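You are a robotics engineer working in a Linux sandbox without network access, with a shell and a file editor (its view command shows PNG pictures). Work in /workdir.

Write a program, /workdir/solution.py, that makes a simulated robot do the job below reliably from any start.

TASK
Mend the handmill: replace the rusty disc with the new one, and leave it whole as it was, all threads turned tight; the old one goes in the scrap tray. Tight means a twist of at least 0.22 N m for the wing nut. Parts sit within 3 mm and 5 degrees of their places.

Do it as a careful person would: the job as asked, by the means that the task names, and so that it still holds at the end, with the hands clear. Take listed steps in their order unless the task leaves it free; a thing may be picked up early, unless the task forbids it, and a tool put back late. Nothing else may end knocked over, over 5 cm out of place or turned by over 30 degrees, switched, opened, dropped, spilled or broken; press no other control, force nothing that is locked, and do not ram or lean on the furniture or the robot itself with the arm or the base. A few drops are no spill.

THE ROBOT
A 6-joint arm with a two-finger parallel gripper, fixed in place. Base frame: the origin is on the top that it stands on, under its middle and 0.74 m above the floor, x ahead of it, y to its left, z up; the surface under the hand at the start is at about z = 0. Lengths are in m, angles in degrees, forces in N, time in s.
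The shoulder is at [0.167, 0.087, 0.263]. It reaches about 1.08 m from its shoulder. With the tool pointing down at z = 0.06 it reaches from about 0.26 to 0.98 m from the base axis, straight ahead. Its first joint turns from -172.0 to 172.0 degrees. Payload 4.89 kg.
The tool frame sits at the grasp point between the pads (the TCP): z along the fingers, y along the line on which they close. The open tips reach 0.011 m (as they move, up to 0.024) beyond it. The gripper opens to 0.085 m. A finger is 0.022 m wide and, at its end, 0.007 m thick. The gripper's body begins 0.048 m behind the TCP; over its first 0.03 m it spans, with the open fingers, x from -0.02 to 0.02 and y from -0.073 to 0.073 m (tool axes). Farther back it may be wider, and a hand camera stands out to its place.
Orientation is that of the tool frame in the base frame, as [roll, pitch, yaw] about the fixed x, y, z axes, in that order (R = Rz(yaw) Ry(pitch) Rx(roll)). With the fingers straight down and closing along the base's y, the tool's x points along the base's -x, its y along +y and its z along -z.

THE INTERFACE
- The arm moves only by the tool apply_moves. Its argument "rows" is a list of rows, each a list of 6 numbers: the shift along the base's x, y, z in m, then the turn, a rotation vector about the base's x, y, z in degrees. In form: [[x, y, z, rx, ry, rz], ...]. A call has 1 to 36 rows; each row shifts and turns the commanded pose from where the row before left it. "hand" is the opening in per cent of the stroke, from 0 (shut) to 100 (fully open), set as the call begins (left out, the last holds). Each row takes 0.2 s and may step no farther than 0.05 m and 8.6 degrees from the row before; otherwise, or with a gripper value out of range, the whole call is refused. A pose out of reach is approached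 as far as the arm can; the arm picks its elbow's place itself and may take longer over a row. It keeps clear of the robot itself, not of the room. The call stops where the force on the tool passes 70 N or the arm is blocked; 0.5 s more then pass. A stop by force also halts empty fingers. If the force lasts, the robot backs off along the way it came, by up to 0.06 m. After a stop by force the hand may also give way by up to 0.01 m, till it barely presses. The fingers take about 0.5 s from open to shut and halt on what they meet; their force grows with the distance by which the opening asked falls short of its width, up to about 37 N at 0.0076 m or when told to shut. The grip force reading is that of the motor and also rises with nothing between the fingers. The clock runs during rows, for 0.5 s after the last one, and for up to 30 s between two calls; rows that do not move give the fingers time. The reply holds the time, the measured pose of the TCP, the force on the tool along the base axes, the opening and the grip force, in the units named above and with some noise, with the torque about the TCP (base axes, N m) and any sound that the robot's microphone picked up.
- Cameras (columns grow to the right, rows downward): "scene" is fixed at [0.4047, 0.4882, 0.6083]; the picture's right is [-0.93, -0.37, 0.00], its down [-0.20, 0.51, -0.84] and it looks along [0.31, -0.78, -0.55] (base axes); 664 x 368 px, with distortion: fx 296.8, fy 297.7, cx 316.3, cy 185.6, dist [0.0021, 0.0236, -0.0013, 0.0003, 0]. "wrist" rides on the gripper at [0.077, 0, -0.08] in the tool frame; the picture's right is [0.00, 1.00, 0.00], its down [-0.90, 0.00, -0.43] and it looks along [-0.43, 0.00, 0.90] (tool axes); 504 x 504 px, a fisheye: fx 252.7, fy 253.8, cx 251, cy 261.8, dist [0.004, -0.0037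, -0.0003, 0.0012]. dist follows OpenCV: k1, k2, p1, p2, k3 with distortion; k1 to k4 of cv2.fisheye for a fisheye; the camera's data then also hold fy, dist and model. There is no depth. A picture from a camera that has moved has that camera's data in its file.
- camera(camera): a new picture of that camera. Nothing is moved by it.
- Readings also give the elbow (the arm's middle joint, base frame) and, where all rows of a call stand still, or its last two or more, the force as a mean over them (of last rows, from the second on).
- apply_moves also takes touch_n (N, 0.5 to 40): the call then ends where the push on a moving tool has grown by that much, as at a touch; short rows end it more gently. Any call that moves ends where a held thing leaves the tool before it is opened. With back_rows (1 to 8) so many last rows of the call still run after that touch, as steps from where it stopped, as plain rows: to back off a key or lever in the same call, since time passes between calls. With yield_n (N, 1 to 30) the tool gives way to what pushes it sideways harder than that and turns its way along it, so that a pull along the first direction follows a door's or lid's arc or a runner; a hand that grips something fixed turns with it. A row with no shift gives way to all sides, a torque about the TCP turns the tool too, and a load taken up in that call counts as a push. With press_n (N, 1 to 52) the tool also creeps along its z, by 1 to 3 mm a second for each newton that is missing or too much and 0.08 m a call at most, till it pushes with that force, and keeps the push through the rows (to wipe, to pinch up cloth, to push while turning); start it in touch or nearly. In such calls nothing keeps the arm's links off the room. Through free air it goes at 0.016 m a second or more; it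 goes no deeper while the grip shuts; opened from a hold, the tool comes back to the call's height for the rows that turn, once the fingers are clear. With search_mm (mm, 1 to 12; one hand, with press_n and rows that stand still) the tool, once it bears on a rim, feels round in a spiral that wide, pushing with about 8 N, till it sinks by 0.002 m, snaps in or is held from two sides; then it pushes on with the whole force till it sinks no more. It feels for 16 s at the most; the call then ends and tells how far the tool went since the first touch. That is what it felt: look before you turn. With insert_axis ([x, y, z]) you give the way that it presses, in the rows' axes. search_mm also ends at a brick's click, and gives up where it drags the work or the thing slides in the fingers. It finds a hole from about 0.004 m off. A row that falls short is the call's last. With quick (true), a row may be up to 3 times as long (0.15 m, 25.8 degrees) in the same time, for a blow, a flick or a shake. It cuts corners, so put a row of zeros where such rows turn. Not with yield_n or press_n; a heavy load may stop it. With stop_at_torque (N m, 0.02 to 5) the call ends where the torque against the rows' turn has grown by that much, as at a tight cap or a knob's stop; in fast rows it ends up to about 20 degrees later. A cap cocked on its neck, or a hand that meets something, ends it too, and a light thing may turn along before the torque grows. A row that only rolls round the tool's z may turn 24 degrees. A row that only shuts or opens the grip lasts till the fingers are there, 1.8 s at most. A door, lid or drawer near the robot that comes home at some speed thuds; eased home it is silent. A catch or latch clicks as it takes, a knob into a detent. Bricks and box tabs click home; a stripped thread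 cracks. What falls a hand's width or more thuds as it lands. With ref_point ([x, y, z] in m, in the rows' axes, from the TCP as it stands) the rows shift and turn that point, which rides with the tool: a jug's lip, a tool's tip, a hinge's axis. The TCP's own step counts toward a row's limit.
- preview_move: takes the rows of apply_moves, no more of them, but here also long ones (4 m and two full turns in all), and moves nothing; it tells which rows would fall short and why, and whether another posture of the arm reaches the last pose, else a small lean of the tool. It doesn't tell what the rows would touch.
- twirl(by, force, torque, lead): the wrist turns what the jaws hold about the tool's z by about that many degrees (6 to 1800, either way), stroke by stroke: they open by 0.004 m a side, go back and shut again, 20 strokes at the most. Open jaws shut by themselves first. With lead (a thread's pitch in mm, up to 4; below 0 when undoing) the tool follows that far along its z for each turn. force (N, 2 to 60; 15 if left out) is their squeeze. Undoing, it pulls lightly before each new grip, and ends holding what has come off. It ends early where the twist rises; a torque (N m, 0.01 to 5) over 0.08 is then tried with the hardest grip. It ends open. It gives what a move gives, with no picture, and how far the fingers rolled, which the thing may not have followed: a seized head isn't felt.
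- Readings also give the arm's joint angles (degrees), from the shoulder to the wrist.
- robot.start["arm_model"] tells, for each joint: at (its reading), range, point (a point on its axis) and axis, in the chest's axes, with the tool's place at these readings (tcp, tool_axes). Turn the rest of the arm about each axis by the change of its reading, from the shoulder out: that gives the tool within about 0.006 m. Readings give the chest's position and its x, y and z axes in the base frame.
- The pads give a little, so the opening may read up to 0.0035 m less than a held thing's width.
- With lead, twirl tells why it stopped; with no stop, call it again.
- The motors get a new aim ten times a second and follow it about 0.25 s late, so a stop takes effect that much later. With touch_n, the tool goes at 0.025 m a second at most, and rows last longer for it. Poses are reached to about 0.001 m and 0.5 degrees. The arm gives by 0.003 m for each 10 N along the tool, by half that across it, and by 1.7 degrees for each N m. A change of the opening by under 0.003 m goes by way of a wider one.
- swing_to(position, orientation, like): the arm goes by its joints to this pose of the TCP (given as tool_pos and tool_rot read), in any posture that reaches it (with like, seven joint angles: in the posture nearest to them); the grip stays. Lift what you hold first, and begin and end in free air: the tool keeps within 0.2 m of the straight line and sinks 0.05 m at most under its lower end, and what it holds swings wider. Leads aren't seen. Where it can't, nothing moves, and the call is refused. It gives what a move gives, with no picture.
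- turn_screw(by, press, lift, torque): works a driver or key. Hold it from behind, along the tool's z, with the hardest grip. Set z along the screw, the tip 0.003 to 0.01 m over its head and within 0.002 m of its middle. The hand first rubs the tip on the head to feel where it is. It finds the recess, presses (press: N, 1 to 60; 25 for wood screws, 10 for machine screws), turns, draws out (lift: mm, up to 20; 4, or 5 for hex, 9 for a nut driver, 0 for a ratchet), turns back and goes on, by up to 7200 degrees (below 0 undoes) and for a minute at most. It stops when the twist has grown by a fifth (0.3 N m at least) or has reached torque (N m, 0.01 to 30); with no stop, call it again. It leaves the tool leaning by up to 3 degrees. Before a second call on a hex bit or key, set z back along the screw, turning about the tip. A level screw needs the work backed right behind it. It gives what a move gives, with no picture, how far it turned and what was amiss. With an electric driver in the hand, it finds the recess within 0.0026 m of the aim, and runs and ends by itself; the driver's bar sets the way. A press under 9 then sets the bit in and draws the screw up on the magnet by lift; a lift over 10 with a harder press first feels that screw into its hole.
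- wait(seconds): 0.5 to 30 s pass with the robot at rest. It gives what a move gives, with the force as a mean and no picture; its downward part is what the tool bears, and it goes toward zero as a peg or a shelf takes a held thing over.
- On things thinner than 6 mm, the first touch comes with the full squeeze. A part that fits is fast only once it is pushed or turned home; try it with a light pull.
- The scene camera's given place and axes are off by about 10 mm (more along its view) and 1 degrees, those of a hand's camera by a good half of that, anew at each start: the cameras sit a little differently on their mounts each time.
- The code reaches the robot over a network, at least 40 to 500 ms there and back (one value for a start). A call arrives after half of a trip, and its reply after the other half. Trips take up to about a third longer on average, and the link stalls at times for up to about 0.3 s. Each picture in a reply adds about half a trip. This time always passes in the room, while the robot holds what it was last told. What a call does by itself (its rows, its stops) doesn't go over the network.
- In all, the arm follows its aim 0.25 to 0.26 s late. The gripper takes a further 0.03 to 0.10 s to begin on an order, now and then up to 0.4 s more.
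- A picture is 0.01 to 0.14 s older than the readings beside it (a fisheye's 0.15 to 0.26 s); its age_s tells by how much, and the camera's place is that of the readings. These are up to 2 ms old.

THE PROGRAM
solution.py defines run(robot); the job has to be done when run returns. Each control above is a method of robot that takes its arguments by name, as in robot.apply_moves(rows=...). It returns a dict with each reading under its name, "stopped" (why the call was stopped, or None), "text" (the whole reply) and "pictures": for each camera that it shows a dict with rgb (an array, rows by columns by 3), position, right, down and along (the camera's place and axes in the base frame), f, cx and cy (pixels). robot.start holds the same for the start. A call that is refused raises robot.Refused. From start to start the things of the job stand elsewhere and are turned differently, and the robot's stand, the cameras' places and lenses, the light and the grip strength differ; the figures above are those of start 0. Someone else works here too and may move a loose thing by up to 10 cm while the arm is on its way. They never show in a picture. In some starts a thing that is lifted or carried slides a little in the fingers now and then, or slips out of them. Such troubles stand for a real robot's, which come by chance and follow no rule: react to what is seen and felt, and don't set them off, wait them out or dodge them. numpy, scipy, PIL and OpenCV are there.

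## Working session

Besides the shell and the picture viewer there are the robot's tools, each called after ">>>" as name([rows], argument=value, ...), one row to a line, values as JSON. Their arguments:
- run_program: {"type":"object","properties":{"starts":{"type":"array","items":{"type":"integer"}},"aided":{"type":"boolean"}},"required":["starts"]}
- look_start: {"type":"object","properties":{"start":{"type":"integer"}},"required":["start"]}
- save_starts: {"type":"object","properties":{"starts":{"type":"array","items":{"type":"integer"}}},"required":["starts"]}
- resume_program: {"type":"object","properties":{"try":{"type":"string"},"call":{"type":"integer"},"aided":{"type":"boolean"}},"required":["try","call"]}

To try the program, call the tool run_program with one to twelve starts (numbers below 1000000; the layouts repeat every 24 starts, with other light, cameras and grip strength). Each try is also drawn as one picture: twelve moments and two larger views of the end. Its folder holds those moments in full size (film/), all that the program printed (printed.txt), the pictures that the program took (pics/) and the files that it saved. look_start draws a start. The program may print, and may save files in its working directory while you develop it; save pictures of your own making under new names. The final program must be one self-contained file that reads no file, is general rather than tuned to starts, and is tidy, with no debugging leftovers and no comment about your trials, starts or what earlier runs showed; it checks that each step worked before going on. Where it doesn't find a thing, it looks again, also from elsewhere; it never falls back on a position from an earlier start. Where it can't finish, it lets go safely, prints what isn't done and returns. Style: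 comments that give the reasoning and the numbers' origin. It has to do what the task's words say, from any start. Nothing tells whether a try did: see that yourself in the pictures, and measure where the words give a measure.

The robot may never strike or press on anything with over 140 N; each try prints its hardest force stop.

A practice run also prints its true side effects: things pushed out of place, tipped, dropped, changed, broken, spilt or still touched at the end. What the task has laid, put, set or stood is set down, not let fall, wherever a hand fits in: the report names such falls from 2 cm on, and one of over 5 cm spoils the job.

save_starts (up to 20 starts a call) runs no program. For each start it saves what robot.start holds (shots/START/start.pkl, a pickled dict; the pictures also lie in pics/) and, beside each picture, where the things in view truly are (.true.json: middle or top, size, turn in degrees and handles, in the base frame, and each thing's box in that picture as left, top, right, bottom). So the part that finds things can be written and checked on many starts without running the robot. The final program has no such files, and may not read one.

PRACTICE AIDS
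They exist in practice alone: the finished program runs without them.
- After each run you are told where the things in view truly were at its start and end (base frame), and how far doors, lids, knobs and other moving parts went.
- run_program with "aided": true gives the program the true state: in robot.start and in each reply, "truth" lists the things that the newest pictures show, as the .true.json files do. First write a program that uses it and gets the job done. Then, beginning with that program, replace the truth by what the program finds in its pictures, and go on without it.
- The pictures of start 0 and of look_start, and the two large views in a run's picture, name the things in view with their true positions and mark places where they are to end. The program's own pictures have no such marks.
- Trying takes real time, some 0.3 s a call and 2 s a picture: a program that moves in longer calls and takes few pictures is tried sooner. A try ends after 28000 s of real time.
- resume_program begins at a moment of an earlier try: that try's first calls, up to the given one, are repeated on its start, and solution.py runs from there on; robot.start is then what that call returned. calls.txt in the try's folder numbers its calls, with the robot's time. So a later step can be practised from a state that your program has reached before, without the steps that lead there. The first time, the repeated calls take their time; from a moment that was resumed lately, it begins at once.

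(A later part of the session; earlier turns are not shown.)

```bash
cd /workdir/dev; ls; wc -l p1.py p2.py p3.py p4.py; cat mk.sh drops.sh; cat dbg.py
```

```text
L.py
bak
bak2
base.py
cal.py
cam.py
dbg.py
dbg_plain.py
drops.sh
feas.py
final_037.py
final_038.py
final_042.py
final_048.py
final_050.py
final_052.py
fixes.pkl
flip_tail.py
lint.py
m12024.png
maps.py
mk.sh
mont.py
o.png
ov.py
p003.pkl
p005.pkl
p008.pkl
p009.pkl
p010.pkl
p1.py
p1_042.py
p1_052.py
p1_old.py
p2.py
p3.py
p3_052.py
p3_old.py
p4.py
p4_052.py
p4_old.py
post.py
raw.py
reg1.py
reg2.py
reg3.py
reg4.py
reg5.py
reg6.py
reg7.py
res.py
res.sh
res2.py
s1.pkl
s2.pkl
s3.pkl
s4.pkl
s5.pkl
s6.pkl
s7.pkl
s8.pkl
slice.py
sol.py
sub.py
sum.py
t1.py
t2.py
t3.py
t4.py
t5.py
t6.py
t7.py
t8.py
t9.py
tune.py
vis.py
  322 p1.py
  158 p2.py
  238 p3.py
  848 p4.py
 1566 total
cd /workdir/dev; cat p1.py p2.py p3.py p4.py > sol.py
if [ "$1" = final ]; then cp sol.py ../solution.py; else cat sol.py dbg.py > ../solution.py; fi
python3 -m pyflakes sol.py 2>/dev/null; python3 -c "import ast;ast.parse(open('/workdir/solution.py').read())"
sh /workdir/dev/mk.sh; cd /workdir
sed -i "s/^_DROP = {}; _SEED = 0; _MAXDROP = 4; _TILT = 0/_DROP = {'wing nut':0.22,'yoke':0.25,'rusty disc':0.2,'new disc':0.3}; _SEED = ${1:-0}; _MAXDROP = 5; _TILT = ${2:-0}/" solution.py; grep -n "^_DROP" solution.py


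# ================= development harness =================
import pickle as _pk, sys as _sys, traceback as _tb, time as _time
np.set_printoptions(suppress=True, precision=1, linewidth=200)
_LOG = open('log.txt', 'w'); _PICS = []; _S = {'truth': None, 't': 0, 'n': 0, 'job': None}
_DROP = {}; _SEED = 0; _MAXDROP = 4; _TILT = 0
def _log(*a): print(*a, file=_LOG, flush=True)
def _P(p): return 'None' if p is None else f'<{p.t[0]*1e3:.1f} {p.t[1]*1e3:.1f} {p.t[2]*1e3:.1f} y{p.yaw:.1f} t{p.tilt:.1f}>'
def _stack():
    return '.'.join(f.name for f in _tb.extract_stack()[:-2] if f.name in _NAMES and f.name not in ('mend', 'do', 'look_from', 'go', 'move', 'fetch', 'shift'))[-48:]
class _Proxy:
    def __init__(s, r): s.r = r; s.start = r.start; s.Refused = r.Refused
    def preview_move(s, **k):
        _S['n'] += 1; o = s.r.preview_move(**k)
        if 'would fall short' in o: _log(f"  #{_S['n']} preview {_stack()} n{len(k['rows'])} {o['text'][:110]}")
        return o
    def swing_to(s, **k):
        _S['n'] += 1
        try: o = s.r.swing_to(**k)
        except s.Refused as e: print('swing refused', k, e); raise
        print('swing', o['time'], o['tool_pos'], o['tool_rot'], o['joint angles'], o['stopped'], o['force'], o['elbow']); return o
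    def camera(s, **k):
        _S['n'] += 1; o = s.r.camera(**k); p = dict(o['pictures'][k['camera']]); j = _S['job']
        T = o.get('truth'); _S['truth'] = T['things'] if isinstance(T, dict) else T
        p.update(tool=(j.arm.tool.t, j.arm.tool.R), gap=j.arm.gap, truth=_S['truth'], tag=_stack(), fix=j.fix, time=_S['t'])
        p['rgb'] = cv2.imencode('.png', p['rgb'])[1]; _PICS.append(p); return o
    def apply_moves(s, **k):
        j = _S['job']; st = _stack()
        if _DROP and j and j.arm.width and 'hand' not in k and (st.endswith(('travel', 'take')) or st.endswith('unscrew') and j.in_work.seat is None) \
                and _S.setdefault('rng', np.random.default_rng(int(abs(s.start['tool_pos'][0]) * 1e4) + _SEED)).random() < _DROP.get(j.in_work.name, 0) and _S.get('drops', 0) < _MAXDROP:
            _S['drops'] = _S.get('drops', 0) + 1
            n = int(_S['rng'].integers(1, len(k['rows']) + 1)); w = j.arm.width
            s.moves(**{**k, 'rows': k['rows'][:n]})
            if _TILT:
                a = _S['rng'].normal(size=2); a *= _S['rng'].uniform(0, _TILT) / np.linalg.norm(a) / 4
                s.moves(rows=[[0, 0, 0, *a, 0]] * 4)
            s.moves(rows=[STILL] * 2, hand=opening(w + 0.012))
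            o = s.moves(rows=[STILL] * 4, hand=opening(w - 0.012))
            if _TILT: o = s.moves(rows=[[0, 0, 0, *-a, 0]] * 4)
            _log(f"DROPPED {j.in_work.name} in {st} row {n}/{len(k['rows'])} at {np.array(o['tool_pos']) * 1e3}")
            o = dict(o); o['stopped'] = 'the held thing left the tool'; return o
        return s.moves(**k)
    def moves(s, **k):
        _S['n'] += 1; o = s.r.apply_moves(**k); _S['t'] = o['time']; rows = np.array(k['rows'])
        extra = [l for l in o['text'].split('\n') if not l.startswith(('time', 'tool_', 'force', 'mean force', 'wrist_', 'finger_', 'gripper_', 'joint', 'elbow', 'chest'))]
        extra = ' '.join(extra).replace("the force on the tool changed by as much as was asked; the commanded pose now lies on the row's line, as far along as the tool got", 'TOUCH')
        opt = ' '.join(f'{a[:5]}={v:.3g}' for a, v in k.items() if a != 'rows' and np.isscalar(v))
        f = o.get('mean force', o['force'])
        _log(f"  #{_S['n']} {o['time']:.0f}s {_stack()} n{len(rows)} dz{rows[:,2].sum()*1e3:.1f} rz{rows[:,5].sum():.0f} {opt} -> {np.array(o['tool_pos'])*1e3} j{o['joint angles'][-1]:.1f} F{np.array(f)} T{o['wrist_torque']} g{o['finger_gap']*1e3:.1f}/{o['gripper_force']:.0f} {extra[:260]}")
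        return o
def _err(name, pose, period=360):
    c = [t for t in _S['truth'] or [] if name in t['name'] and 'centre' in t]
    if not c or pose is None: return ''
    h = {'wing nut': .012, 'yoke': .039}.get(name, .013); q = pose((0, 0, h)); t = min(c, key=lambda t: np.linalg.norm(q - t['centre']))
    return f"err {(q - t['centre'])*1e3} yaw {wrap(pose.yaw - t['yaw'], period):.1f} truetilt {t['tilt']}"
def _after(name, job, a, r):
    if name == 'lose':
        o = job.robot.r.camera(camera='scene'); _S['n'] += 1; T = o.get('truth') or []
        return a[0].name + ' ' + str([(t['centre'], t['yaw'], t['tilt']) for t in (T['things'] if isinstance(T, dict) else T) if a[0].name in t['name'] and 'centre' in t])
    if name == 'locate_mill':
        c = [t for t in _S['truth'] or [] if 'body' in t['name']]
        return _P(job.mill) + (f" err {(job.mill((0,.0095,.07)) - c[0]['centre'])*1e3} {wrap(job.mill.yaw - c[0]['yaw']):.1f}" if c else '')
    if name == 'locate': return f'{a[0].name} {_P(a[0].pose)} {_err(a[0].name, a[0].pose, a[0].period)}'
    if name == 'nut_on': return f'{_P(r)} {_err("wing nut", r, 180)}'
    if name == 'sits_well': return f'{a[0].name} {r} ' + f"held {_P(job.held)} share {_S.get('share', 0):.2f} "  + 'held:' + _err(a[0].name, job.arm.tool * job.held, a[0].period)
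    if name == 'survey': return f'fix {job.fix*1e3} tray {_P(job.tray)} new {_P(job.new.pose)}'
    if name == 'free_places': return f'{r[0][1]*1e3}'
    if name == 'best': return _P(r) + f' awk {job.awkward(r):.2f}'
    if name == 'make_out': return f'{_P(r[1])} {r[0]:.2f}'
    return f'{getattr(a[0], "name", a[0] if np.isscalar(a[0]) else "") if a else ""} {_P(r) if isinstance(r, Pose) else r if np.isscalar(r) or isinstance(r, tuple) else ""}'
_NAMES = {n for c in (Job, Arm) for n in vars(c) if not n.startswith('_')}
def _wrap(name):
    f = getattr(Job, name)
    def g(job, *a, **k):
        try: r = f(job, *a, **k)
        except (Slipped, Stuck) as e: _log(f"{_S['t']:.0f}s {name} RAISED {type(e).__name__} {e}"); raise
        _log(f"{_S['t']:.0f}s {name}: {_after(name, job, a, r)}"); return r
    setattr(Job, name, g)
for _n in [n for n in vars(Job) if n in _NAMES and n not in ('picture', 'lookout', 'look_from', 'look_round', 'look_at', 'awkward', 'crowding', 'identify', 'room_at', 'assembly', 'surroundings', 'plausible', 'relief', 'obstacles', 'lies_low', 'come_down', 'clear', 'go', 'lying_about', 'fetch', 'straddle', 'fork', 'mend', 'let_go')]: _wrap(_n)
_init = Job.__init__
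def _init2(job, robot): _init(job, robot); _S['job'] = job
Job.__init__ = _init2
_fit = fit
def fit(views, parts, *a, **k):
    r = _fit(views, parts, *a, **k)
    _S['shares'] = (_S.get('shares', []) + [r[0]])[-3:]; _S['share'] = max(_S['shares'])
    if len(parts) > 1 or parts[0][0] is BODY: _log(f'    fit {_P(r[1])} {r[0]:.2f}')
    return r
_run = run
def run(robot):
    try: _run(_Proxy(robot))
    except Exception: print(_tb.format_exc()[-400:])
    finally:
        j = _S['job']; print('t', _S['t'], 'calls', _S['n'])
        _pk.dump(_PICS, open('pics.pkl', 'wb')); _pk.dump({k: v for k, v in vars(j).items() if isinstance(v, np.ndarray)}, open('maps.pkl', 'wb'))
```

```bash
cd /workdir/dev; cat p4.py
```

```text
# ---------------------------------------------------------------- the job

TRIES = 6
PITCH = 0.00125   # M8
NUT_FREE = 0.136  # height of a nut's foot where its thread begins, 6.4 turns over its seat
TIGHT = 0.5       # N m: the 0.22 asked for, with ample room for the noise of the reading
FORK = 0.022      # at this gap the nut's hub is free and the fingers' edges bear on its wings,
FORK_LAG = 37     # which then trail the tool by so many degrees;
FORK_LEAD = 15    # the fingers are put in so far round toward that
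HOME = 0.004      # a part in the hand that rests less high over its seat than this is in
NUT_REACH = 0.24  # nearer to the base axis the hand cannot roll freely over a nut
LEANS = (-30, 60)  # how far the hand can lean at the table, with its camera below and above
MILL_CUES = [(steel, WHOLE_MILL), (rust, [(DISC, DISC_SEAT)])]
TRAY_CUES = [(red, [(TRAY, Pose())])]


@dataclass(eq=False)
class Part:
    """A loose part: how it looks, how it is held and where it was last seen."""
    name: str
    solids: list
    colour: callable
    height: float
    widths: tuple        # between the fingers as they close along its x, which is usual, and its y
    hold: float          # of the tool point over its foot: the tips just clear what is below
    perch: float         # the height at which it would lodge if it fell on the mill
    period: int = 180    # the turn after which it looks the same
    cell: float = 0.002  # of the plan on which it is looked for
    rests: tuple = (Pose(),)  # the ways in which it can lie, the best first
    handle: float = 0.0  # the height of its wings or knob
    seat: Pose = None    # its pose in the mill's frame, while it is on the mill
    pose: Pose = None    # its pose in the room otherwise
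    leads: tuple = ()    # more places to look, after it has slipped

    @property
    def width(self):
        return self.widths[0]

    def foot(self, pose):
        """The height of its lowest point."""
        return min(pose(solid.corners)[:, 2].min() for solid in self.solids)

    def spot(self, views, rest, centre, half, count):
        """Guesses at its pose, with their scores; a wide search is coarser."""
        yaws = range(0, 180, 6) if self.period == 180 else (0,)
        cell = self.cell * (0.8 + 1.6 * half)
        found = spot(views, [(self.colour, [(self.solids, rest)])], centre, half, cell, yaws, count)
        return [(score, pose * rest) for score, pose in found if score > 0.3]

    def grip(self, yaw=0, lean=0):
        """A tool pose, in the part's frame, in which it can be held; a leaning one reaches nearer."""
        upright = pointing_down((self.hold + 0.0025 * (lean != 0)) * UP, 90 + yaw)
        return upright * Pose((0, 0, 0.015)) * Pose(R=turn('y', lean)) * Pose((0, 0, -0.015))

    def grips(self, pose):
        """The tool poses in which it can be gripped as it lies, each with the width to expect."""
        if pose.tilt < 45:
            return {pose * self.grip(yaw, lean): self.widths[yaw // 90 % 2]
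                    for yaw in range(0, 360, min(self.period, 90)) for lean in (0, -15, 15)}
        # Toppled, its handle lies just over the table, where only a corner of the pads gets at it.
        return {pointing_down(pose(self.handle * UP), pose.yaw + side) * Pose(R=turn('y', lean))
                * Pose((0.007 * np.sign(lean), 0, 0.004 - fingertips(self.width))): self.width
                for side in (-90, 90) for lean in (0, *LEANS)}

    def rest(self, held):
        """The best way to set it down out of a grip, given how far the hand can lean."""
        def strain(rest):
            up = (rest.R @ held.R.T)[2]
            return max(abs(np.degrees(np.arctan2(up[0], -up[2])) - np.mean(LEANS)), np.ptp(LEANS) / 2 + 8)

        return min(self.rests, key=strain)

    def askew(self, grip, pose):
        """The half turns that it would still be from upright, if gripped so and set down again."""
        return self.rest(grip.inv() * pose).tilt / 180


def tipped(tilt, middle, height):
    """A part tipped over about its x, so that a middle point of its axis is at this height."""
    return Pose(height * UP, turn('x', tilt)) * Pose(-middle * UP)


def wing_nut(seat):
    """It lies on its foot, on its hub's side, on its wings' tips, or on hub and wings at once."""
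    ways = (0, 0.012), (-90, 0.0075), (90, 0.0075), (180, 0.012), (-113, 0.007), (113, 0.007)
    return Part('wing nut', NUT, steel, height=0.024, widths=(0.042, 0.015), hold=0.0255, perch=NUT_FREE,
                cell=0.0012, rests=tuple(tipped(tilt, 0.012, z) for tilt, z in ways), handle=0.018, seat=seat)


def yoke(seat):
    return Part('yoke', YOKE, steel, height=0.078, widths=(0.008, 0.028), hold=0.085, perch=0.078,
                rests=(Pose(), tipped(-87, 0.039, 0.013), tipped(87, 0.039, 0.013)), handle=0.067, seat=seat)


def disc(name, colour, seat):
    return Part(name, DISC, colour, height=0.026, widths=(0.032, 0.032), hold=0.034, perch=0.093,
                period=45, seat=seat)


class Job:
    def __init__(self, robot):
        self.robot, self.arm = robot, Arm(robot)
        self.fix = np.zeros(6)
        self.mill = self.tray = None
        self.nuts, self.yoke = [wing_nut(seat) for seat in NUT_SEATS], yoke(YOKE_SEAT)
        self.old, self.new = disc('rusty disc', rust, DISC_SEAT), disc('new disc', steel, None)
        self.parts = [self.new, self.old, self.yoke, *self.nuts]
        self.in_work = None
        self.misses = []          # the tool poses at which a grip has failed
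        self.held = Pose()        # the held part's pose in the tool's frame
        self.drawn = np.zeros(3)  # how far the mill was drawn from its place

    # ---- getting about

    def clear(self, point):
        """The tool's safe height: over the mill's 0.152, else over the parked yoke's 0.088."""
        hang = max(0.025, np.linalg.norm(self.held.t) if self.arm.width else 0)
        way = [point, self.arm.wide(Pose(np.r_[point[:2], CRUISE])).t]
        return hang + (0.1 if self.mill and apart(way, self.mill.t).min() > 0.21 else 0.17)

    def go(self, pose, **options):
        if not self.arm.travel(pose, self.clear, **options):
            raise Stuck('the arm cannot get to where it has to go')

    def room_at(self, points):
        """How far some points are from the nearest thing that stands tall."""
        cells = (np.atleast_2d(points)[:, 1::-1] - self.map[0, 0, 1::-1]) / 0.005
        return ndimage.map_coordinates(self.clearance, cells.T, order=1)

    def awkward(self, pose):
        """A cost for a tool pose: too near something tall or the wrist's end, leaning, far to roll."""
        hand = pose([(0.11, 0, -0.08), (0, -0.075, -0.06), (0, 0.075, -0.06), (-0.05, 0, -0.08)])
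        cost = np.maximum(0.05 - self.room_at(hand), 0).sum()
        if pose.tilt < ERECT:  # the wrist feels nothing, so it must clear walls, mill and parked yoke
            wrist = self.arm.wrist(pose)
            room = self.room_at(wrist).min()
            if room < 0.07 or (wrist[:, 2] < np.where(apart(wrist, self.mill.t) < 0.16, 0.21, 0.14)).any():
                return np.inf
            cost += 2 * max(0.12 - room, 0) + 2 * max(0.26 - wrist[0, 2], 0)
        cost += np.maximum(0.13 - apart(hand, self.mill.t), 0)[hand[:, 2] < 0.17].sum()
        cost += max(0.19 - apart(hand[0], self.arm.axis), 0) + 0.005 * (180 - pose.tilt)
        roll = self.arm.roll(pose)
        return cost + (abs(roll) > ROLL_LIMIT) + 2e-5 * abs(roll - self.arm.roll(self.arm.aim))

    def relief(self, scene, side=1):
        return relief(scene, self.map.mean((0, 1)), 0.7, 0.005, side)[0]

    def obstacles(self, part, foot):
        """The heights on the map of what stands higher than a part's foot, with 5 mm to spare all round."""
        tops = self.relief(self.surroundings(part) + [(PLINTH, self.mill), (RIM, self.tray)])
        tops = ndimage.maximum_filter(np.maximum.reduce([tops, self.floor, 0.2 * (self.clearance == 0)]), 3)
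        return np.where(tops > foot + 0.005, tops, -1)

    def crowding(self, tops, pose, gap):
        """A cost for a tool pose and a gap: 0, or over 1 if the hand would stand in an obstacle."""
        depth = (tops - self.relief([(PALM + fingers(gap), pose)], -1)).max()
        return 1 + 10 * depth if depth > 0 else 0

    def best(self, poses, extra=lambda pose: 0):
        """The least awkward of some tool poses that the arm can safely reach."""
        costs = {pose: self.awkward(pose) + extra(pose) for pose in poses}
        for pose in sorted(costs, key=costs.get):
            allowed = costs[pose] < np.inf and abs(self.arm.roll(pose)) < ROLL_LIMIT + 3
            if allowed and self.arm.route(pose, self.clear):
                return pose
        raise Stuck('a place is out of reach')

    # ---- looking

    def picture(self):
        view = View(self.robot.camera(camera='wrist')['pictures']['wrist'], self.fix)
        view.hand = [(fingers(self.arm.gap), self.arm.tool)]
        return view

    def lookout(self, pose):
        return self.arm.wide(at_least(pose, self.clear(pose.t)))

    def look_from(self, pose):
        self.arm.travel(self.lookout(pose), self.clear, 1)  # a picture from short of there is of use too
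        return self.picture()

    def look_round(self, centre, height, rolls=(-130, -45, 45, 130)):
        """Pictures to all sides from over a place."""
        self.arm.unfold(centre)
        point = self.arm.wide(Pose(np.r_[centre[:2], height])).t
        rolls = sorted(rolls, reverse=bool(self.arm.roll(self.arm.aim) > 0))
        return [self.look_from(self.arm.rolled(point, roll)) for roll in rolls]

    def look_at(self, target, height, sides=(-0.04, 0.04)):
        """Pictures from either side of a target, with the camera as nearly over it as may be."""
        def cost(pose):
            return self.awkward(pose) + max(abs(pose.inv()(target)[0] - 0.065) - 0.025, 0)

        above = [self.arm.rolled(np.r_[target[:2], height], roll) for roll in range(-150, 151, 30)]
        options = [[self.lookout(pose * Pose((-0.06, side, 0))) for side in sides] for pose in above]
        poses = min(options, key=lambda poses: max(map(cost, poses)))
        poses.sort(key=lambda pose: apart(pose.t, self.arm.aim.t))
        return [self.look_from(pose) for pose in poses]

    def assembly(self, without=None):
        """The mill with what is on it now, in its own frame."""
        return [(BODY, Pose())] + [(DULL_DISC if part is self.old else part.solids, part.seat)
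                                   for part in self.parts if part.seat and part is not without]

    def lying_about(self, but):
        return [part for part in self.parts if part.pose and not part.seat and part is not but]

    def surroundings(self, part):
        """What may hide a part or stand behind it."""
        loose = [(other.solids, other.pose) for other in self.lying_about(part) if other is not self.old]
        return loose + [(solids, self.mill * seat) for solids, seat in self.assembly(part)]

    def find_mill(self):
        """The mill is steel around a patch of rust. Any one picture may show it, to about 3 cm."""
        views = [View(picture) for picture in self.robot.start['pictures'].values()]
        for centre in (self.arm.tool.t, (0.42, 0), (0.35, 0.25), (0.35, -0.25), None):
            score, pose = likeliest(spot([view], MILL_CUES, (0.35, 0, 0), 0.6, 0.006, range(0, 360, 10))[0]
                                    for view in views)
            if score > 0.32:  # the mill scores about 0.5, anything else in the room about 0.2
                return pose
            if centre is not None:
                views = self.look_round(centre, 0.36)
        raise Stuck('the mill is nowhere to be seen')

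    def survey(self):
        """Calibrate the wrist camera and find the mill, the new disc, the tray and free places."""
        self.arm.open(STROKE)
        centre = self.find_mill().t
        views = self.look_round(centre, 0.33)
        self.mill = spot(views, MILL_CUES, centre, 0.15, 0.004, range(0, 360, 6))[0][1]
        # Views from other places and heights pin down what rolling alone leaves open.
        for x, height, rolls in ((0.12, 0.3, (-100, 100)), (-0.2, 0.27, (-120, 0, 120))):
            views += self.look_round(self.mill((x, -0.03, 0)), height, rolls)
        self.fix, support = calibrate(views, self.mill.t)
        if support < 60:
            raise Stuck('the pictures share too little of the table to calibrate the camera')
        self.tray = spot(views, TRAY_CUES, self.mill.t, 0.6, 0.005, range(0, 180, 10))[0][1]
        self.map_table(views)
        self.new.pose = spot(views, [(steel, [(DISC, Pose())])], self.mill.t + 0.005 * UP, 0.6, 0.004)[0][1]

    def map_table(self, views):
        """Map the level places, on the parts board and the bare table, and what stands tall."""
        self.map = grid(self.mill.t, 0.7, 0.005)
        bare = ndimage.binary_closing(plan(views, table_wood, self.map) > 0.1, iterations=3)
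        score, board = spot(views, [(board_wood, [(BOARD, Pose())])], self.mill((-0.4, 0, 0)),
                            0.3, 0.006, range(0, 180, 4))[0]
        on_board = (abs(board.inv()(self.map)[..., :2]) < (0.125, 0.145)).all(2) & (score > 0.55)
        self.floor = 0.01 * on_board
        self.flat = 0.005 * np.maximum(*map(ndimage.distance_transform_edt, (bare & ~on_board, on_board)))
        # All that is not known to be table, such as walls and the leaflet, counts as tall.
        known = bare | on_board
        for centre, radius in ((self.mill.t, 0.15), (self.tray.t, 0.115), (self.arm.axis, 0.27)):
            known |= apart(self.map, centre) < radius
        known = ndimage.binary_fill_holes(ndimage.binary_closing(known, iterations=8))
        self.clearance = 0.005 * ndimage.distance_transform_edt(known)
        self.arm.keep_to(self.map[self.clearance > 0.13])  # the camera stands out by 0.11

    def locate_mill(self):
        """The mill stands loose, so it is measured again before each piece of work on it."""
        parts, play = self.assembly(), (5, 5, 0, 0, 0, 3)
        for height in (0.22, 0.26, 0.3):
            views = self.look_at(self.mill.t + 0.1 * UP, height)
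            share, pose = fit(views, parts, self.mill, play)
            if share < 0.5:
                yaws = self.mill.yaw + np.arange(-45, 46, 3)
                guess = spot(views, [(steel, parts)], self.mill.t, 0.13, 0.003, yaws)[0][1]
                share, pose = likeliest([(share, pose), fit(views, parts, guess, play)])
            if share > 0.35:  # a false match has under 0.2
                moved, self.mill = apart(pose.t, self.mill.t), pose
                if moved < 0.03:
                    return views
        raise Stuck('the mill cannot be made out')

    def locate_tray(self):
        for height in (CRUISE, 0.3, None):
            views = self.look_at(self.tray.t, height, (0,)) if height else self.look_round(self.mill.t, 0.36)
            score, pose = spot(views, TRAY_CUES, self.tray.t, 0.2, 0.003, range(0, 180, 5))[0]
< truncated lines 280-542 >
... dropped back onto it
            part.seat = self.mill.inv() * on_stud
        return self.unscrew(part) if part in self.nuts else self.take(part, self.mill * part.seat)

    def lose(self, part):
        """A slip may be noticed late, so the part lies somewhere between its last place and the hand."""
        self.arm.open(part.width + 0.018)
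        if part.seat:
            return
        below = self.arm.tool * self.held
        part.leads = [part.pose, level(np.r_[(part.pose.t + below.t)[:2] / 2, 0.005], below.yaw)]
        part.pose = level(np.r_[below.t[:2], 0.005], below.yaw)
        if apart(below.t, self.mill.t) < 0.08:
            part.leads = [at_least(part.pose, part.perch), *part.leads]
            if part is self.new:  # right down in its seat it has no outline of its own, but can be felt
                part.seat = DISC_SEAT
                if abs(self.excess(part)) > 0.0025:
                    part.seat = None

    # ---- the mill as a whole

    def slide_mill(self, shift):
        """Draw the mill along the table by its yoke, which the nuts hold fast; returns how far it went."""
        arm, start = self.arm, self.mill.t
        for _ in range(TRIES):
            way = start + shift - self.mill.t
            if np.linalg.norm(way) < 0.003:
                break
            if np.linalg.norm(way) > 0.055:  # someone else has given it a new place
                return np.zeros(3)
            if self.close_on(self.yoke, self.mill * YOKE_SEAT):
                arm.width, grasp = None, arm.tool.t
                arm.shift(0.004 * UP)  # takes some 12 N off the table, so it slides and doesn't tip
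                for _ in range(4):  # the arm gives by some 5 mm before the mill follows
                    if apart(arm.tool.t, grasp + way) > 0.0015:
                        arm.shift((grasp + way - arm.tool.t) * (1, 1, 0), 0.003, touch_n=40)
                arm.shift(arm.tool.t - arm.aim.t)
                self.mill = Pose(self.mill.t + (arm.tool.t - grasp) * (1, 1, 0), self.mill.R)
                self.let_go(self.yoke)
            self.locate_mill()
        if apart(self.mill.t, start + shift) > 0.012:
            raise Stuck('the mill does not slide')
        return self.mill.t - start

    def make_room(self):
        """A mill too near the base is drawn outward for the time of the work."""
        self.locate_mill()
        stud = min((self.mill(seat.t) for seat in NUT_SEATS), key=lambda point: apart(point, self.arm.axis))
        lack = NUT_REACH - apart(stud, self.arm.axis)
        if lack > 0:
            self.drawn = self.slide_mill(min(lack + 0.006, 0.045) * self.arm.outward(stud))

    # ---- the wing nuts

    def straddle(self, point, yaw, way):
        """Bring the open fingers down round a nut at this yaw of the tool, or half a turn from it,
        as far back as can be for turning that way (1 tightens). Tells whether they got there."""
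        arm, back = self.arm, -way * ROLL_LIMIT
        roll = back + way * (way * (arm.roll(pointing_down(point, yaw)) - back) % 180)
        if np.linalg.norm(arm.tool.t - point) < 0.012:
            arm.open(0.056, [[*(point - arm.aim.t), 0, 0, 0]] + roll_rows(roll - arm.roll(arm.aim)))
            return True
        self.go(raised(arm.rolled(point, roll), 0.03), hand=opening(0.058))
        return not arm.feel_down(0.03, 5, 0.005)

    def fork(self, stud, wings, way):
        """Put the fingers loosely to either side of a nut's wings, whose yaw is given.

        Like that they turn it by form, at any height and with over 1 N m, whereas a grip on the
        wings' tips slips from 0.3 N m on. Tells whether the fingers are in place.
        """
        arm = self.arm
        if not self.straddle(np.r_[stud[:2], NUT_SEATS[0].t[2] + 0.028], wings - FORK_LEAD * way, way):
            return False
        arm.do([STILL] * 3, hand=opening(FORK))
        if arm.gap > FORK + 0.004:
            arm.do([STILL] * 2)
        return arm.gap < FORK + 0.004

    def nut_on(self, nut):
        """The nut on its stud as the camera sees it, or None.

        Steel behind it hides its outline, so further looks are from over the mill's middle and ends.
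        """
        foot, others = self.mill(nut.seat.t), self.surroundings(nut)
        guesses = [level(foot, self.mill.yaw + yaw) for yaw in range(0, 180, 15)]
        for target in (foot, *(self.mill((0, y, 0.1)) for y in (0, -0.08, 0.08))):
            views = self.look_at(target, 0.225)
            share, pose = likeliest(fit(views, [(NUT, Pose())], guess, (1.5, 1.5, 3, 0, 0, 12), others,
                                        reaches=(6, 3, 2)) for guess in guesses)
            if share > 0.45:  # with the wings elsewhere it is under 0.3
                return pose
        return None

    def unscrew(self, nut):
        """Turn a nut off its stud and lift it clear; tells whether the hand has it."""
        arm, pose = self.arm, self.nut_on(nut)
        if pose is None:
            if nut.pose:  # it has been loose, so it may have fallen off
                nut.leads = [self.mill * nut.seat]
                nut.seat, nut.pose = None, Pose(self.mill(nut.seat.t) * (1, 1, 0))
            return False
        foot, wings, empty = self.mill(nut.seat.t), pose.yaw, arm.weigh()
        loose = foot[2] > NUT_FREE - 0.0008
        if not loose:  # it may be tight
            if not self.fork(foot, wings, -1):
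                self.let_go(nut)
                return False
            arm.do(roll_rows(-20, 5) + roll_rows(-130, 12), stop_at_torque=1.2)
            wings = arm.tool.yaw - FORK_LAG
        for _ in range(24):
            if not (self.straddle(foot + nut.hold * UP, wings + 90, -1) and arm.grip(nut.width)):
                self.let_go(nut)
                return False
            # As long as the thread holds, a pull of a few mm loads the arm by some 5 N.
            stroke, loose = 0 if loose else ROLL_LIMIT + arm.roll(arm.aim), False
            arm.do(roll_rows(-stroke) + [[0, 0, 0.0025, 0, 0, 0]] + [STILL] * 3)
            wings = arm.tool.yaw + 90
            foot[:2] += 0.4 * (arm.tool.t + GIVE * (arm.force - empty) - foot)[:2]
            foot[2] = min(foot[2] + PITCH * stroke / 360, NUT_FREE)
            nut.pose = level(foot, wings)
            nut.seat = self.mill.inv() * nut.pose
            if arm.force[2] - empty[2] > -1.5:
                arm.shift(0.0025 * UP, still=3)
                if arm.force[2] - empty[2] > -1.5:
                    self.held, nut.seat = nut.grip().inv(), None
                    arm.shift(0.02 * UP, 0.005)
                    return True
        raise Stuck('a wing nut does not come off')

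    def start_thread(self, nut, stud):
        """Set the held nut on a stud and give it most of a turn; tells whether the thread took."""
        arm = self.arm
        self.go(raised(arm.rolled(stud + nut.hold * UP, -ROLL_LIMIT), 0.024))
        if not self.sits_well(nut) or self.held.tilt < 176:
            return False
        empty = arm.weigh()
        arm.shift((stud - (arm.aim * self.held).t) * (1, 1, 0))
        if not arm.feel_down((arm.aim * self.held).t[2] - NUT_FREE + 0.005, 3, 0.003):
            return False
        arm.do([STILL] * 3, press_n=8, search_mm=3)
        if abs((arm.tool * self.held).t[2] - NUT_FREE) > 0.0045:
            return False
        if arm.do(roll_rows(ROLL_LIMIT - arm.roll(arm.aim), 15), press_n=5, stop_at_torque=0.2):
            arm.do(roll_rows(-ROLL_LIMIT - arm.roll(arm.aim)))  # it binds, so it sits askew
        arm.shift(0.0045 * UP, still=3)
        return arm.force[2] - empty[2] < -2

    def run_down(self):
        """Turn the fork on to the wrist's end or till the nut is tight; tells whether it is.

        The torque can be read only just after a move, so once it rises the steps are small.
        """
        arm, idle = self.arm, np.inf  # steps since something resisted
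        for _ in range(100):
            left = ROLL_LIMIT - arm.roll(arm.aim)
            if left < 3:
                break
            if idle < 12:
                arm.do(roll_rows(3))
                if arm.twist > TIGHT:
                    return True
                idle = 0 if arm.twist > 0.1 else idle + 1
            elif arm.do(roll_rows(left, 15), stop_at_torque=0.2):
                idle = 0
        return False

    def screw_on(self, nut):
        """Screw the held nut on; tells whether it is tight, and all the way down."""
        arm, seat = self.arm, NUT_SEATS[self.nuts.index(nut)]
        stud = np.r_[self.mill(seat.t)[:2], NUT_FREE]
        if not self.start_thread(nut, stud) and not arm.shift(0.02 * UP, 0.005, touch_n=8):
            return False
        stud[:2] = (stud + arm.tool.t)[:2] / 2
        wings, tight = arm.tool.yaw + 90, False
        height = NUT_FREE - PITCH * (ROLL_LIMIT + arm.roll(arm.tool)) / 360
        while not tight and height > seat.t[2] - 0.003 and self.fork(stud, wings, 1):
            contact = arm.roll(arm.tool) + FORK_LAG - FORK_LEAD
            tight = self.run_down()
            wings = arm.tool.yaw + FORK_LAG
            height -= PITCH * max(arm.roll(arm.tool) - contact, 30) / 360
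        nut.seat = at_least(level(seat.t, wings - self.mill.yaw), height)
        home = tight and height < seat.t[2] + 0.001
        if home:
            print(f'A wing nut is turned tight with {arm.twist:.2f} N m.')
        self.let_go(nut)
        return home

    # ---- yoke and disc

    def sink(self, goal, depth, search):
        """Lower the held part toward the tool pose goal; how far over that it comes to rest."""
        arm, over = self.arm, raised(goal, depth + 0.006)
        arm.do(arm.path([at_least(arm.aim, over.t[2]), over]))
        if not arm.feel_down(depth + 0.012, 4, 0.003):
            return np.inf
        if search and arm.tool.t[2] > goal.t[2] + HOME:
            arm.do([STILL] * 3, press_n=8, search_mm=3, insert_axis=[0, 0, -1])
            arm.feel_down(depth, 4, 0.003)
        return arm.tool.t[2] - goal.t[2]

    def excess(self, part):
        """Feel the top of a part on the mill: how much higher it is than it should be."""
        arm, gap = self.arm, max(part.width - 0.016, 0)
        touch = self.mill(part.seat.t) + (part.height + fingertips(gap)) * UP
        self.go(raised(arm.rolled(touch, arm.roll(arm.aim)), 0.02), hand=opening(gap))
        arm.feel_down(0.028, 3, 0.003)
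        excess = arm.tool.t[2] - touch[2]
        arm.shift(0.03 * UP)
        return excess

    def fit_part(self, part):
        """Put the disc on its arbor or the yoke on its studs; tells whether it is home."""
        arm = self.arm
        seat, depth = (YOKE_SEAT, 0.066) if part is self.yoke else (DISC_SEAT, 0.018)

        def goals():
            return [self.mill * seat * spun(yaw) * self.held.inv() for yaw in range(0, 360, part.period)]

        def reversed_yoke(goal):  # it fits either way, but goes back as it was if the hand has room
            return 0.05 * (part is self.yoke and (goal * self.held).R[:, 0] @ self.mill.R[:, 0] < 0)

        self.go(raised(self.best(goals(), reversed_yoke), depth + 0.014))
        if not self.sits_well(part):
            return False
        # The ribs leave open whether the disc's square hole is in line or 45 degrees off.
        # In line it sinks deeper, even if it catches on the arbor's edge.
        ways = sorted(goals(), key=lambda goal: abs(arm.roll(goal) - arm.roll(arm.aim)))
        ways = [ways[0], self.best(ways[1:3])] if part is self.new else ways[:1]
        rests = {}
        for goal in ways:
            rests[goal] = self.sink(goal, depth, False)
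            if rests[goal] < HOME:
                break
        else:
            if not any(self.sink(goal, depth, True) < HOME for goal in sorted(ways, key=rests.get)):
                arm.shift((depth + 0.01) * UP, 0.008)
                return False
        part.seat = seat
        self.let_go(part)
        excess = self.excess(part)
        if abs(excess) > 0.0025:
            part.seat = raised(seat, excess) if excess > 0 else None
        return part.seat is seat

    def square_up(self):
        """The arbor leaves the disc some 5 degrees of play, so turn it till its ribs are in line."""
        for _ in range(TRIES):
            views = self.locate_mill()
            pose = along_ribs(views, self.mill * DISC_SEAT)
            error = wrap(pose.yaw - self.mill.yaw)
            if abs(error) < 2.5:  # half of what is allowed; the ribs show it to within 1.5
                return
            if self.close_on(self.new, pose):
                self.arm.width = None  # it stays on its seat
                self.arm.do(roll_rows(error, 2) + [STILL], stop_at_torque=0.2)
                self.let_go(self.new)
        if abs(error) > 4:
            raise Stuck('the new disc cannot be turned square')

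    # ---- from start to end

    def put_back(self):
        """Return the mill to its place and see that it is whole."""
        self.locate_mill()
        self.slide_mill(-self.drawn)
        if not all(self.nut_on(nut) for nut in self.nuts):
            raise Stuck('a wing nut is not seen on its stud')

    def withdraw(self):
        """Set down whatever is still held and take the hand clear."""
        arm = self.arm
        try:
            if arm.width and not self.in_work.seat:
                self.park(self.in_work)
        except (Stuck, Slipped, self.robot.Refused):  # any spot will do, but the part must not fall
            arm.width = None
            arm.do(arm.path([arm.wide(at_least(arm.aim, CRUISE))]), touch_n=15)
            arm.feel_down(arm.tool.t[2])
        arm.open(min(arm.gap + 0.016, STROKE))
        arm.do(arm.path([at_least(arm.aim, 0.2), arm.wide(at_least(arm.aim, 0.3))]))

    def mend(self):
        steps = [('find the things', self.survey),
                 ('make room for the hand', self.make_room),
                 *(('take a wing nut off', self.move, nut, self.park) for nut in self.nuts),
                 ('take the yoke off', self.move, self.yoke, self.park),
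                 ('scrap the rusty disc', self.move, self.old, self.scrap),
                 ('fit the new disc', self.move, self.new, self.fit_part),
                 ('turn it square', self.square_up),
                 ('put the yoke back', self.move, self.yoke, self.fit_part),
                 *(('screw a wing nut tight', self.move, nut, self.screw_on) for nut in self.nuts),
                 ('leave the mill whole in its place', self.put_back)]
        for done, (_, step, *arguments) in enumerate(steps):
            try:
                step(*arguments)
            except (Stuck, self.robot.Refused) as reason:
                left = ', '.join(name for name, *_ in steps[done:])
                print(f'Stopped, as {reason}. Not done: {left}.')
                break
        else:
            print('The mill is mended.')
        self.withdraw()


def run(robot):
    Job(robot).mend()
```

```bash
cd /workdir/dev; sed -n 276,548p p4.py
```

```text
    def locate_tray(self):
        for height in (CRUISE, 0.3, None):
            views = self.look_at(self.tray.t, height, (0,)) if height else self.look_round(self.mill.t, 0.36)
            score, pose = spot(views, TRAY_CUES, self.tray.t, 0.2, 0.003, range(0, 180, 5))[0]
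            if score > 0.5:
                moved, self.tray = apart(pose.t, self.tray.t), pose
                if moved < 0.04:
                    return
        raise Stuck('the scrap tray cannot be found')

    def make_out(self, part, views, guess):
        """Refine a guess at a part. Rust shows no sharp outline, so it is matched by area."""
        if part is self.old:
            return likeliest(spot(views, [(rust, [(DISC, Pose())])], guess.t + dz * UP, 0.012, 0.001)[0]
                             for dz in (-0.005, 0, 0.005, 0.01, 0.015))
        model, others = [(part.solids, Pose())], self.surroundings(part)
        lean = 8 if part is self.new or guess.tilt > 45 else 2
        share, pose = fit(views, model, guess, (4, 4, 6, lean, lean, 6), others)
        flat = Pose(pose.t, turn('z', pose.yaw - guess.yaw) @ guess.R)
        if np.linalg.norm(row(flat, pose)[3:]) < 5:  # within the error of the fit, so it lies flat
            share, pose = fit(views, model, flat, (2, 2, 3, 0, 0, 3), others, reaches=(3, 2))
        return share, along_ribs(views, pose) if part is self.new else pose

    def identify(self, part, views, lead):
        """The pose of a part near a lead, whichever way it lies, or None."""
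        heights = [lead.t[2] if lead.t[2] > 0.05 else 0.005]
        if part in self.nuts and apart(lead.t, self.mill.t) < 0.2:  # it may lie on the mill's plinth
            heights.append(0.02)
        guesses = (pose for rest in part.rests for z in heights
                   for _, pose in part.spot(views, rest, np.r_[lead.t[:2], z], 0.13, 3))
        found, least = None, 0.45 if part in self.nuts else 0.55  # false matches stay under 0.3 and 0.4
        for guess in itertools.chain(guesses, [lead]):  # the outline shows even where gloss hides the colour
            share, pose = self.make_out(part, views, guess)
            if share > least and self.plausible(part, pose):
                found, least = pose, share
            if least > 0.7:
                break
        return found

    def locate(self, part):
        """Find a loose part: where it was, else nearby, else by looking round from higher up."""
        leads, part.leads = [*part.leads, part.pose], ()
        centres = [part.pose.t, self.mill.t]
        for _ in range(2 * TRIES):
            if not leads and centres:
                views, below = self.look_round(centres.pop(0), 0.3), np.r_[self.arm.tool.t[:2], 0.005]
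                finds = [find for rest in part.rests for find in part.spot(views, rest, below, 0.45, 8)]
                for _, pose in sorted(finds, key=lambda find: -find[0]):
                    fresh = all(apart(pose.t, lead.t) > 0.06 for lead in leads)
                    if len(leads) < 4 and fresh and self.plausible(part, pose):
                        leads.append(pose)
            if leads:
                lead = leads.pop(0)
                pose = self.identify(part, self.look_at(lead.t, self.clear(lead.t) + part.hold / 4), lead)
                if pose and apart(pose.t, lead.t) < 0.03:  # half a turn doesn't show, so keep track of it
                    part.pose = pose * spun(180 * (pose.R[:, 0] @ part.pose.R[:, 0] < 0))
                    return
                if pose:  # it has moved: look again from over it
                    leads.insert(0, pose)
        raise Stuck(f'the {part.name} cannot be found')

    def plausible(self, part, pose):
        """Whether a find is on the table, within reach and not another part that looks alike."""
        twins = [self.mill * nut.seat if nut.seat else nut.pose for nut in self.nuts
                 if part in self.nuts and nut is not part]
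        return (self.room_at(pose.t)[0] > 0.005 and 0.2 < apart(pose.t, self.arm.axis) < 0.9
                and all(np.linalg.norm(pose.t - twin.t) > 0.025 for twin in twins))

    # ---- picking up and setting down

    def lies_low(self, part, pose):
        """Whether the fingers have to get right down beside a loose part."""
        return not part.seat and (part in self.nuts or pose.tilt > 45)

    def close_on(self, part, pose):
        """Grip a part that stands at pose; tells whether the fingers have it."""
        arm, widths, tops = self.arm, part.grips(pose), self.obstacles(part, part.foot(pose))

        def cost(goal):
            crowding = self.crowding(tops, goal, widths[goal] + 0.018)
            if crowding and self.lies_low(part, pose):
                return np.inf
            crosswise = widths[goal] != part.width  # only serves to get a part out of a tight place
            missed = sum((abs(row(goal, miss)) < np.repeat([0.008, 8], 3)).all() for miss in self.misses)
            later = self.awkward(self.mill * YOKE_SEAT * pose.inv() * goal) if part is self.yoke else 0
            return crowding + 0.15 * crosswise + 0.2 * missed + part.askew(goal, pose) + min(later, 0.2)

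        try:
            goal = self.best(widths, cost)
        except Stuck:
            return False
        # Beside a toppled part the table is felt for, as the pictures give heights only to some 4 mm.
        if self.come_down(raised(goal, -0.005 * (pose.tilt > 45)), widths[goal] + 0.018, part):
            arm.shift(0.002 * UP)
        if arm.tool.t[2] > goal.t[2] + 0.014 or not arm.grip(widths[goal]):
            self.misses.append(goal)
            self.let_go(part)
            return False
        # As they close, the fingers centre the part and square it.
        self.held = Pose(arm.tool.inv()(pose.t) * (1, 0, 1), goal.R.T @ pose.R)
        return True

    def come_down(self, goal, gap, part):
        """Bring the fingers down to a part, feeling the last stretch; tells whether they touched."""
        over = raised(goal, 0.03)
        if not part.seat and apart(goal.t, self.mill.t) < 0.2:  # beside the mill, feel all the way
            over = at_least(over, self.clear(over.t))
        there = self.arm.travel(over, self.clear, hand=opening(gap))
        return there and self.arm.feel_down(over.t[2] - goal.t[2], 5, 0.005)

    def drag(self, part):
        """Draw a low part out of a tight place, under the tips of the shut fingers.

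        The open hand needs 0.07 to all sides; nearer than 0.2 to the base axis the arm is in its own way.
        """
        arm, tops = self.arm, self.obstacles(part, part.foot(part.pose))
        middle = part.pose(part.height / 2 * UP)
        free = (tops < 0) & (self.clearance > 0.04) & (apart(self.map, arm.axis) > 0.2)
        roomy = self.map[0.005 * ndimage.distance_transform_edt(free) > 0.07]
        way = (roomy[apart(roomy, middle).argmin()] - middle) * (1, 1, 0)
        length = np.linalg.norm(way)
        if length < 0.01:
            return
        tip = middle + 0.004 * way / length + 0.007 * UP
        poses = [pointing_down(tip, yaw) * Pose(R=turn('y', lean)) * Pose((0, 0, -fingertips(0)))
                 for yaw in range(0, 360, 20) for lean in (0, 15, 30)]

        def cost(pose):
            end = Pose(pose.t + way, pose.R)
            return self.crowding(tops, pose, 0) + self.crowding(tops, end, 0) + self.awkward(end)

        goal = self.best(poses, cost)
        if self.come_down(raised(goal, -0.007), 0, part) and arm.tool.t[2] < goal.t[2] + 0.012:
            arm.shift(way, 0.005, press_n=4, insert_axis=[0, 0, -1])  # the pads hold better than the wood
            part.pose = Pose(part.pose.t + way, part.pose.R)
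        arm.shift(0.045 * UP)

    def let_go(self, part):
        self.arm.open((self.arm.width or part.width) + 0.016)
        self.arm.shift(0.045 * UP)

    def take(self, part, pose):
        """Grip a part and lift it clear of its studs or its place; tells whether it is held as usual."""
        if not self.close_on(part, pose):
            if self.lies_low(part, pose):
                self.drag(part)
            return False
        part.seat, part.pose = None, pose
        self.arm.shift((0.072 if part is self.yoke else 0.03) * UP, 0.008)
        return self.arm.width == part.width and pose.tilt < 45

    def sits_well(self, part):
        """See how the part sits in the fingers; tells whether it is still square and deep in them."""
        if part is self.old:
            return True
        views, tool, play = [self.picture()], self.arm.tool, (2, 0.5, 4, 0.5, 4, 0.3)
        share, pose = likeliest(fit(views, [(part.solids, Pose())], raised(tool * self.held, -drop), play,
                                    self.surroundings(part), tool.R, (8, 4, 2)) for drop in (0, 0.005, 0.01))
        if share < 0.5:
            return True
        if part is self.new:
            pose = along_ribs(views, pose)
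        change = (tool * self.held).inv() * pose
        if change.tilt > 5 or apart(change.t, (0, 0)) > 0.0025:
            self.held = tool.inv() * pose
            return False
        if abs(change.t[2]) > 0.002:  # less is within the error of the fit, here and below
            self.held = self.held * Pose(change.t * UP)
        if abs(change.yaw) > 3:
            self.held = self.held * spun(change.yaw)
        return self.held.t[2] < part.hold + 0.006

    def free_places(self, part, count):
        """Level places for a part with their costs: clear of the rest and of all that is tall, in reach."""
        size = {self.yoke: 0.085, self.new: 0.055}.get(part, 0.035)
        reach, to_mill = apart(self.map, self.arm.axis), apart(self.map, self.mill.t)
        side = bearing(self.map[..., :2] - self.arm.axis)
        lacks = [3 * (size + 0.01 - self.flat), 2 * (0.14 - self.clearance), 0.245 - to_mill,
                 3 * (0.33 - reach), 0.2 * (0.39 - reach), reach - 0.72, 0.015 * (abs(side - 4) - 76),
                 size + 0.13 - apart(self.map, self.tray.t)]
        taken = {other: other.pose.t for other in self.lying_about(part)}
        if part in self.nuts and self.yoke.pose is None:  # the yoke needs the most room, so it chooses first
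            taken[self.yoke] = self.free_places(self.yoke, 1)[0][1]
        for other, place in taken.items():
            room = {self.yoke: 0.13, self.new: 0.09}.get(other, 0.06)  # with the hand that will fetch it
            lacks.append(3 * (size + room - apart(self.map, place)))
        cost = np.maximum(lacks, 0).sum(0) + 0.02 * to_mill - 0.3 * self.floor
        places = []
        for _ in range(count):
            y, x = np.unravel_index(cost.argmin(), cost.shape)
            places.append((cost[y, x], self.map[y, x] + self.floor[y, x] * UP))
            cost[apart(self.map, self.map[y, x]) < 0.035] = np.inf
        return places

    def set_down(self, part, goal):
        """Lower the held part to the tool pose goal and let go; tells whether it came to rest there."""
        arm = self.arm
        there = arm.travel(raised(goal, 0.028), self.clear)
        if not (there and arm.feel_down(0.05) and arm.tool.t[2] < goal.t[2] + 0.016):
            return False
        rest = arm.tool * self.held
        part.pose = level(np.r_[rest.t[:2], np.clip(rest.t[2], 0, 0.01)], rest.yaw)
        self.let_go(part)
        return True

    def park(self, part):
        """Set the held part down in a free place; a toppled one a quarter turn more upright, if may be."""
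        def later(pose):  # if it stays toppled, it should lie so that the next grip can right it
            grips = part.grips(pose)
            return min(self.awkward(grip) + part.askew(grip, pose) for grip in grips) if pose.tilt > 45 else 0

        for _ in range(TRIES):
            self.sits_well(part)
            rest, tops, costs = part.rest(self.held), self.obstacles(part, self.floor.max()), {}
            plain = rest.tilt < 45 and self.held.tilt > ERECT  # otherwise few places have room for the wrist
            for lack, place in self.free_places(part, 1 if plain else 50):
                for pose in (level(place, yaw) * rest for yaw in range(0, 360, 20)):
                    costs[pose * self.held.inv()] = 5 * lack + later(pose)
            goals = sorted(costs, key=lambda goal: costs[goal] + self.awkward(goal))[:60]
            goal = self.best(goals, lambda goal: costs[goal] + self.crowding(tops, goal, self.arm.gap + 0.018))
            if self.set_down(part, goal):
                return True
            self.flat = np.minimum(self.flat, apart(self.map, (goal * self.held).t) - 0.06)  # it is taken
            self.arm.shift(0.06 * UP)
        raise Stuck(f'there is no place for the {part.name}')

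    def scrap(self, part):
        """Lay the rusty disc in the tray, off centre or leaning if the middle is out of reach."""
        arm = self.arm
        for _ in range(TRIES):
            self.locate_tray()
            # The wrist finds most room outward and, far round to the right, toward the front.
            forward = np.interp(arm.swing(self.tray.t), (-110, -90), (50, 0))
            hinge, poses = turn('z', 90 + forward) @ arm.outward(self.tray.t), []
            for lean, x, y in itertools.product((0, 7, 14), (-0.026, 0, 0.026), (-0.016, 0, 0.016)):
                z = 0.004 + 0.045 * np.sin(np.radians(lean))  # its rim on the tray's floor
                place = Pose(self.tray((x, y, z)), rotation(lean * hinge))
                options = [place * spun(yaw) * self.held.inv() for yaw in range(0, 360, 30)]
                poses.append(min(options, key=self.awkward))
            if self.set_down(part, self.best(poses, lambda pose: apart(pose.t, self.tray.t))):
                self.locate_tray()
                self.locate(part)
                return bool((abs(self.tray.inv()(part.pose.t)) < (0.045, 0.035, 0.015)).all())
        raise Stuck('the rusty disc finds no rest in the tray')

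    def move(self, part, put):
        """Fetch a part from wherever it is and put it; if it slips or doesn't take, begin again."""
        self.in_work = part
        for _ in range(2 * TRIES):
            try:
                if part.seat or put in (self.fit_part, self.screw_on):
                    self.locate_mill()
                if self.fetch(part) and put(part):
                    return
                if self.arm.width:  # a new grip and a new look may do it
                    self.park(part)
            except Slipped:
                print(f'The {part.name} has slipped and is fetched again.')
                self.lose(part)
        raise Stuck(f'the {part.name} would not go where it should')

    def fetch(self, part):
        if not part.seat:
            self.locate(part)
            if part not in self.nuts or part.pose.t[2] < 0.12:
                return self.take(part, part.pose)
            on_stud = level(np.r_[part.pose.t[:2], NUT_FREE], part.pose.yaw)  # it has dropped back onto it
            part.seat = self.mill.inv() * on_stud
        return self.unscrew(part) if part in self.nuts else self.take(part, self.mill * part.seat)

    def lose(self, part):
        """A slip may be noticed late, so the part lies somewhere between its last place and the hand."""
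        self.arm.open(part.width + 0.018)
```

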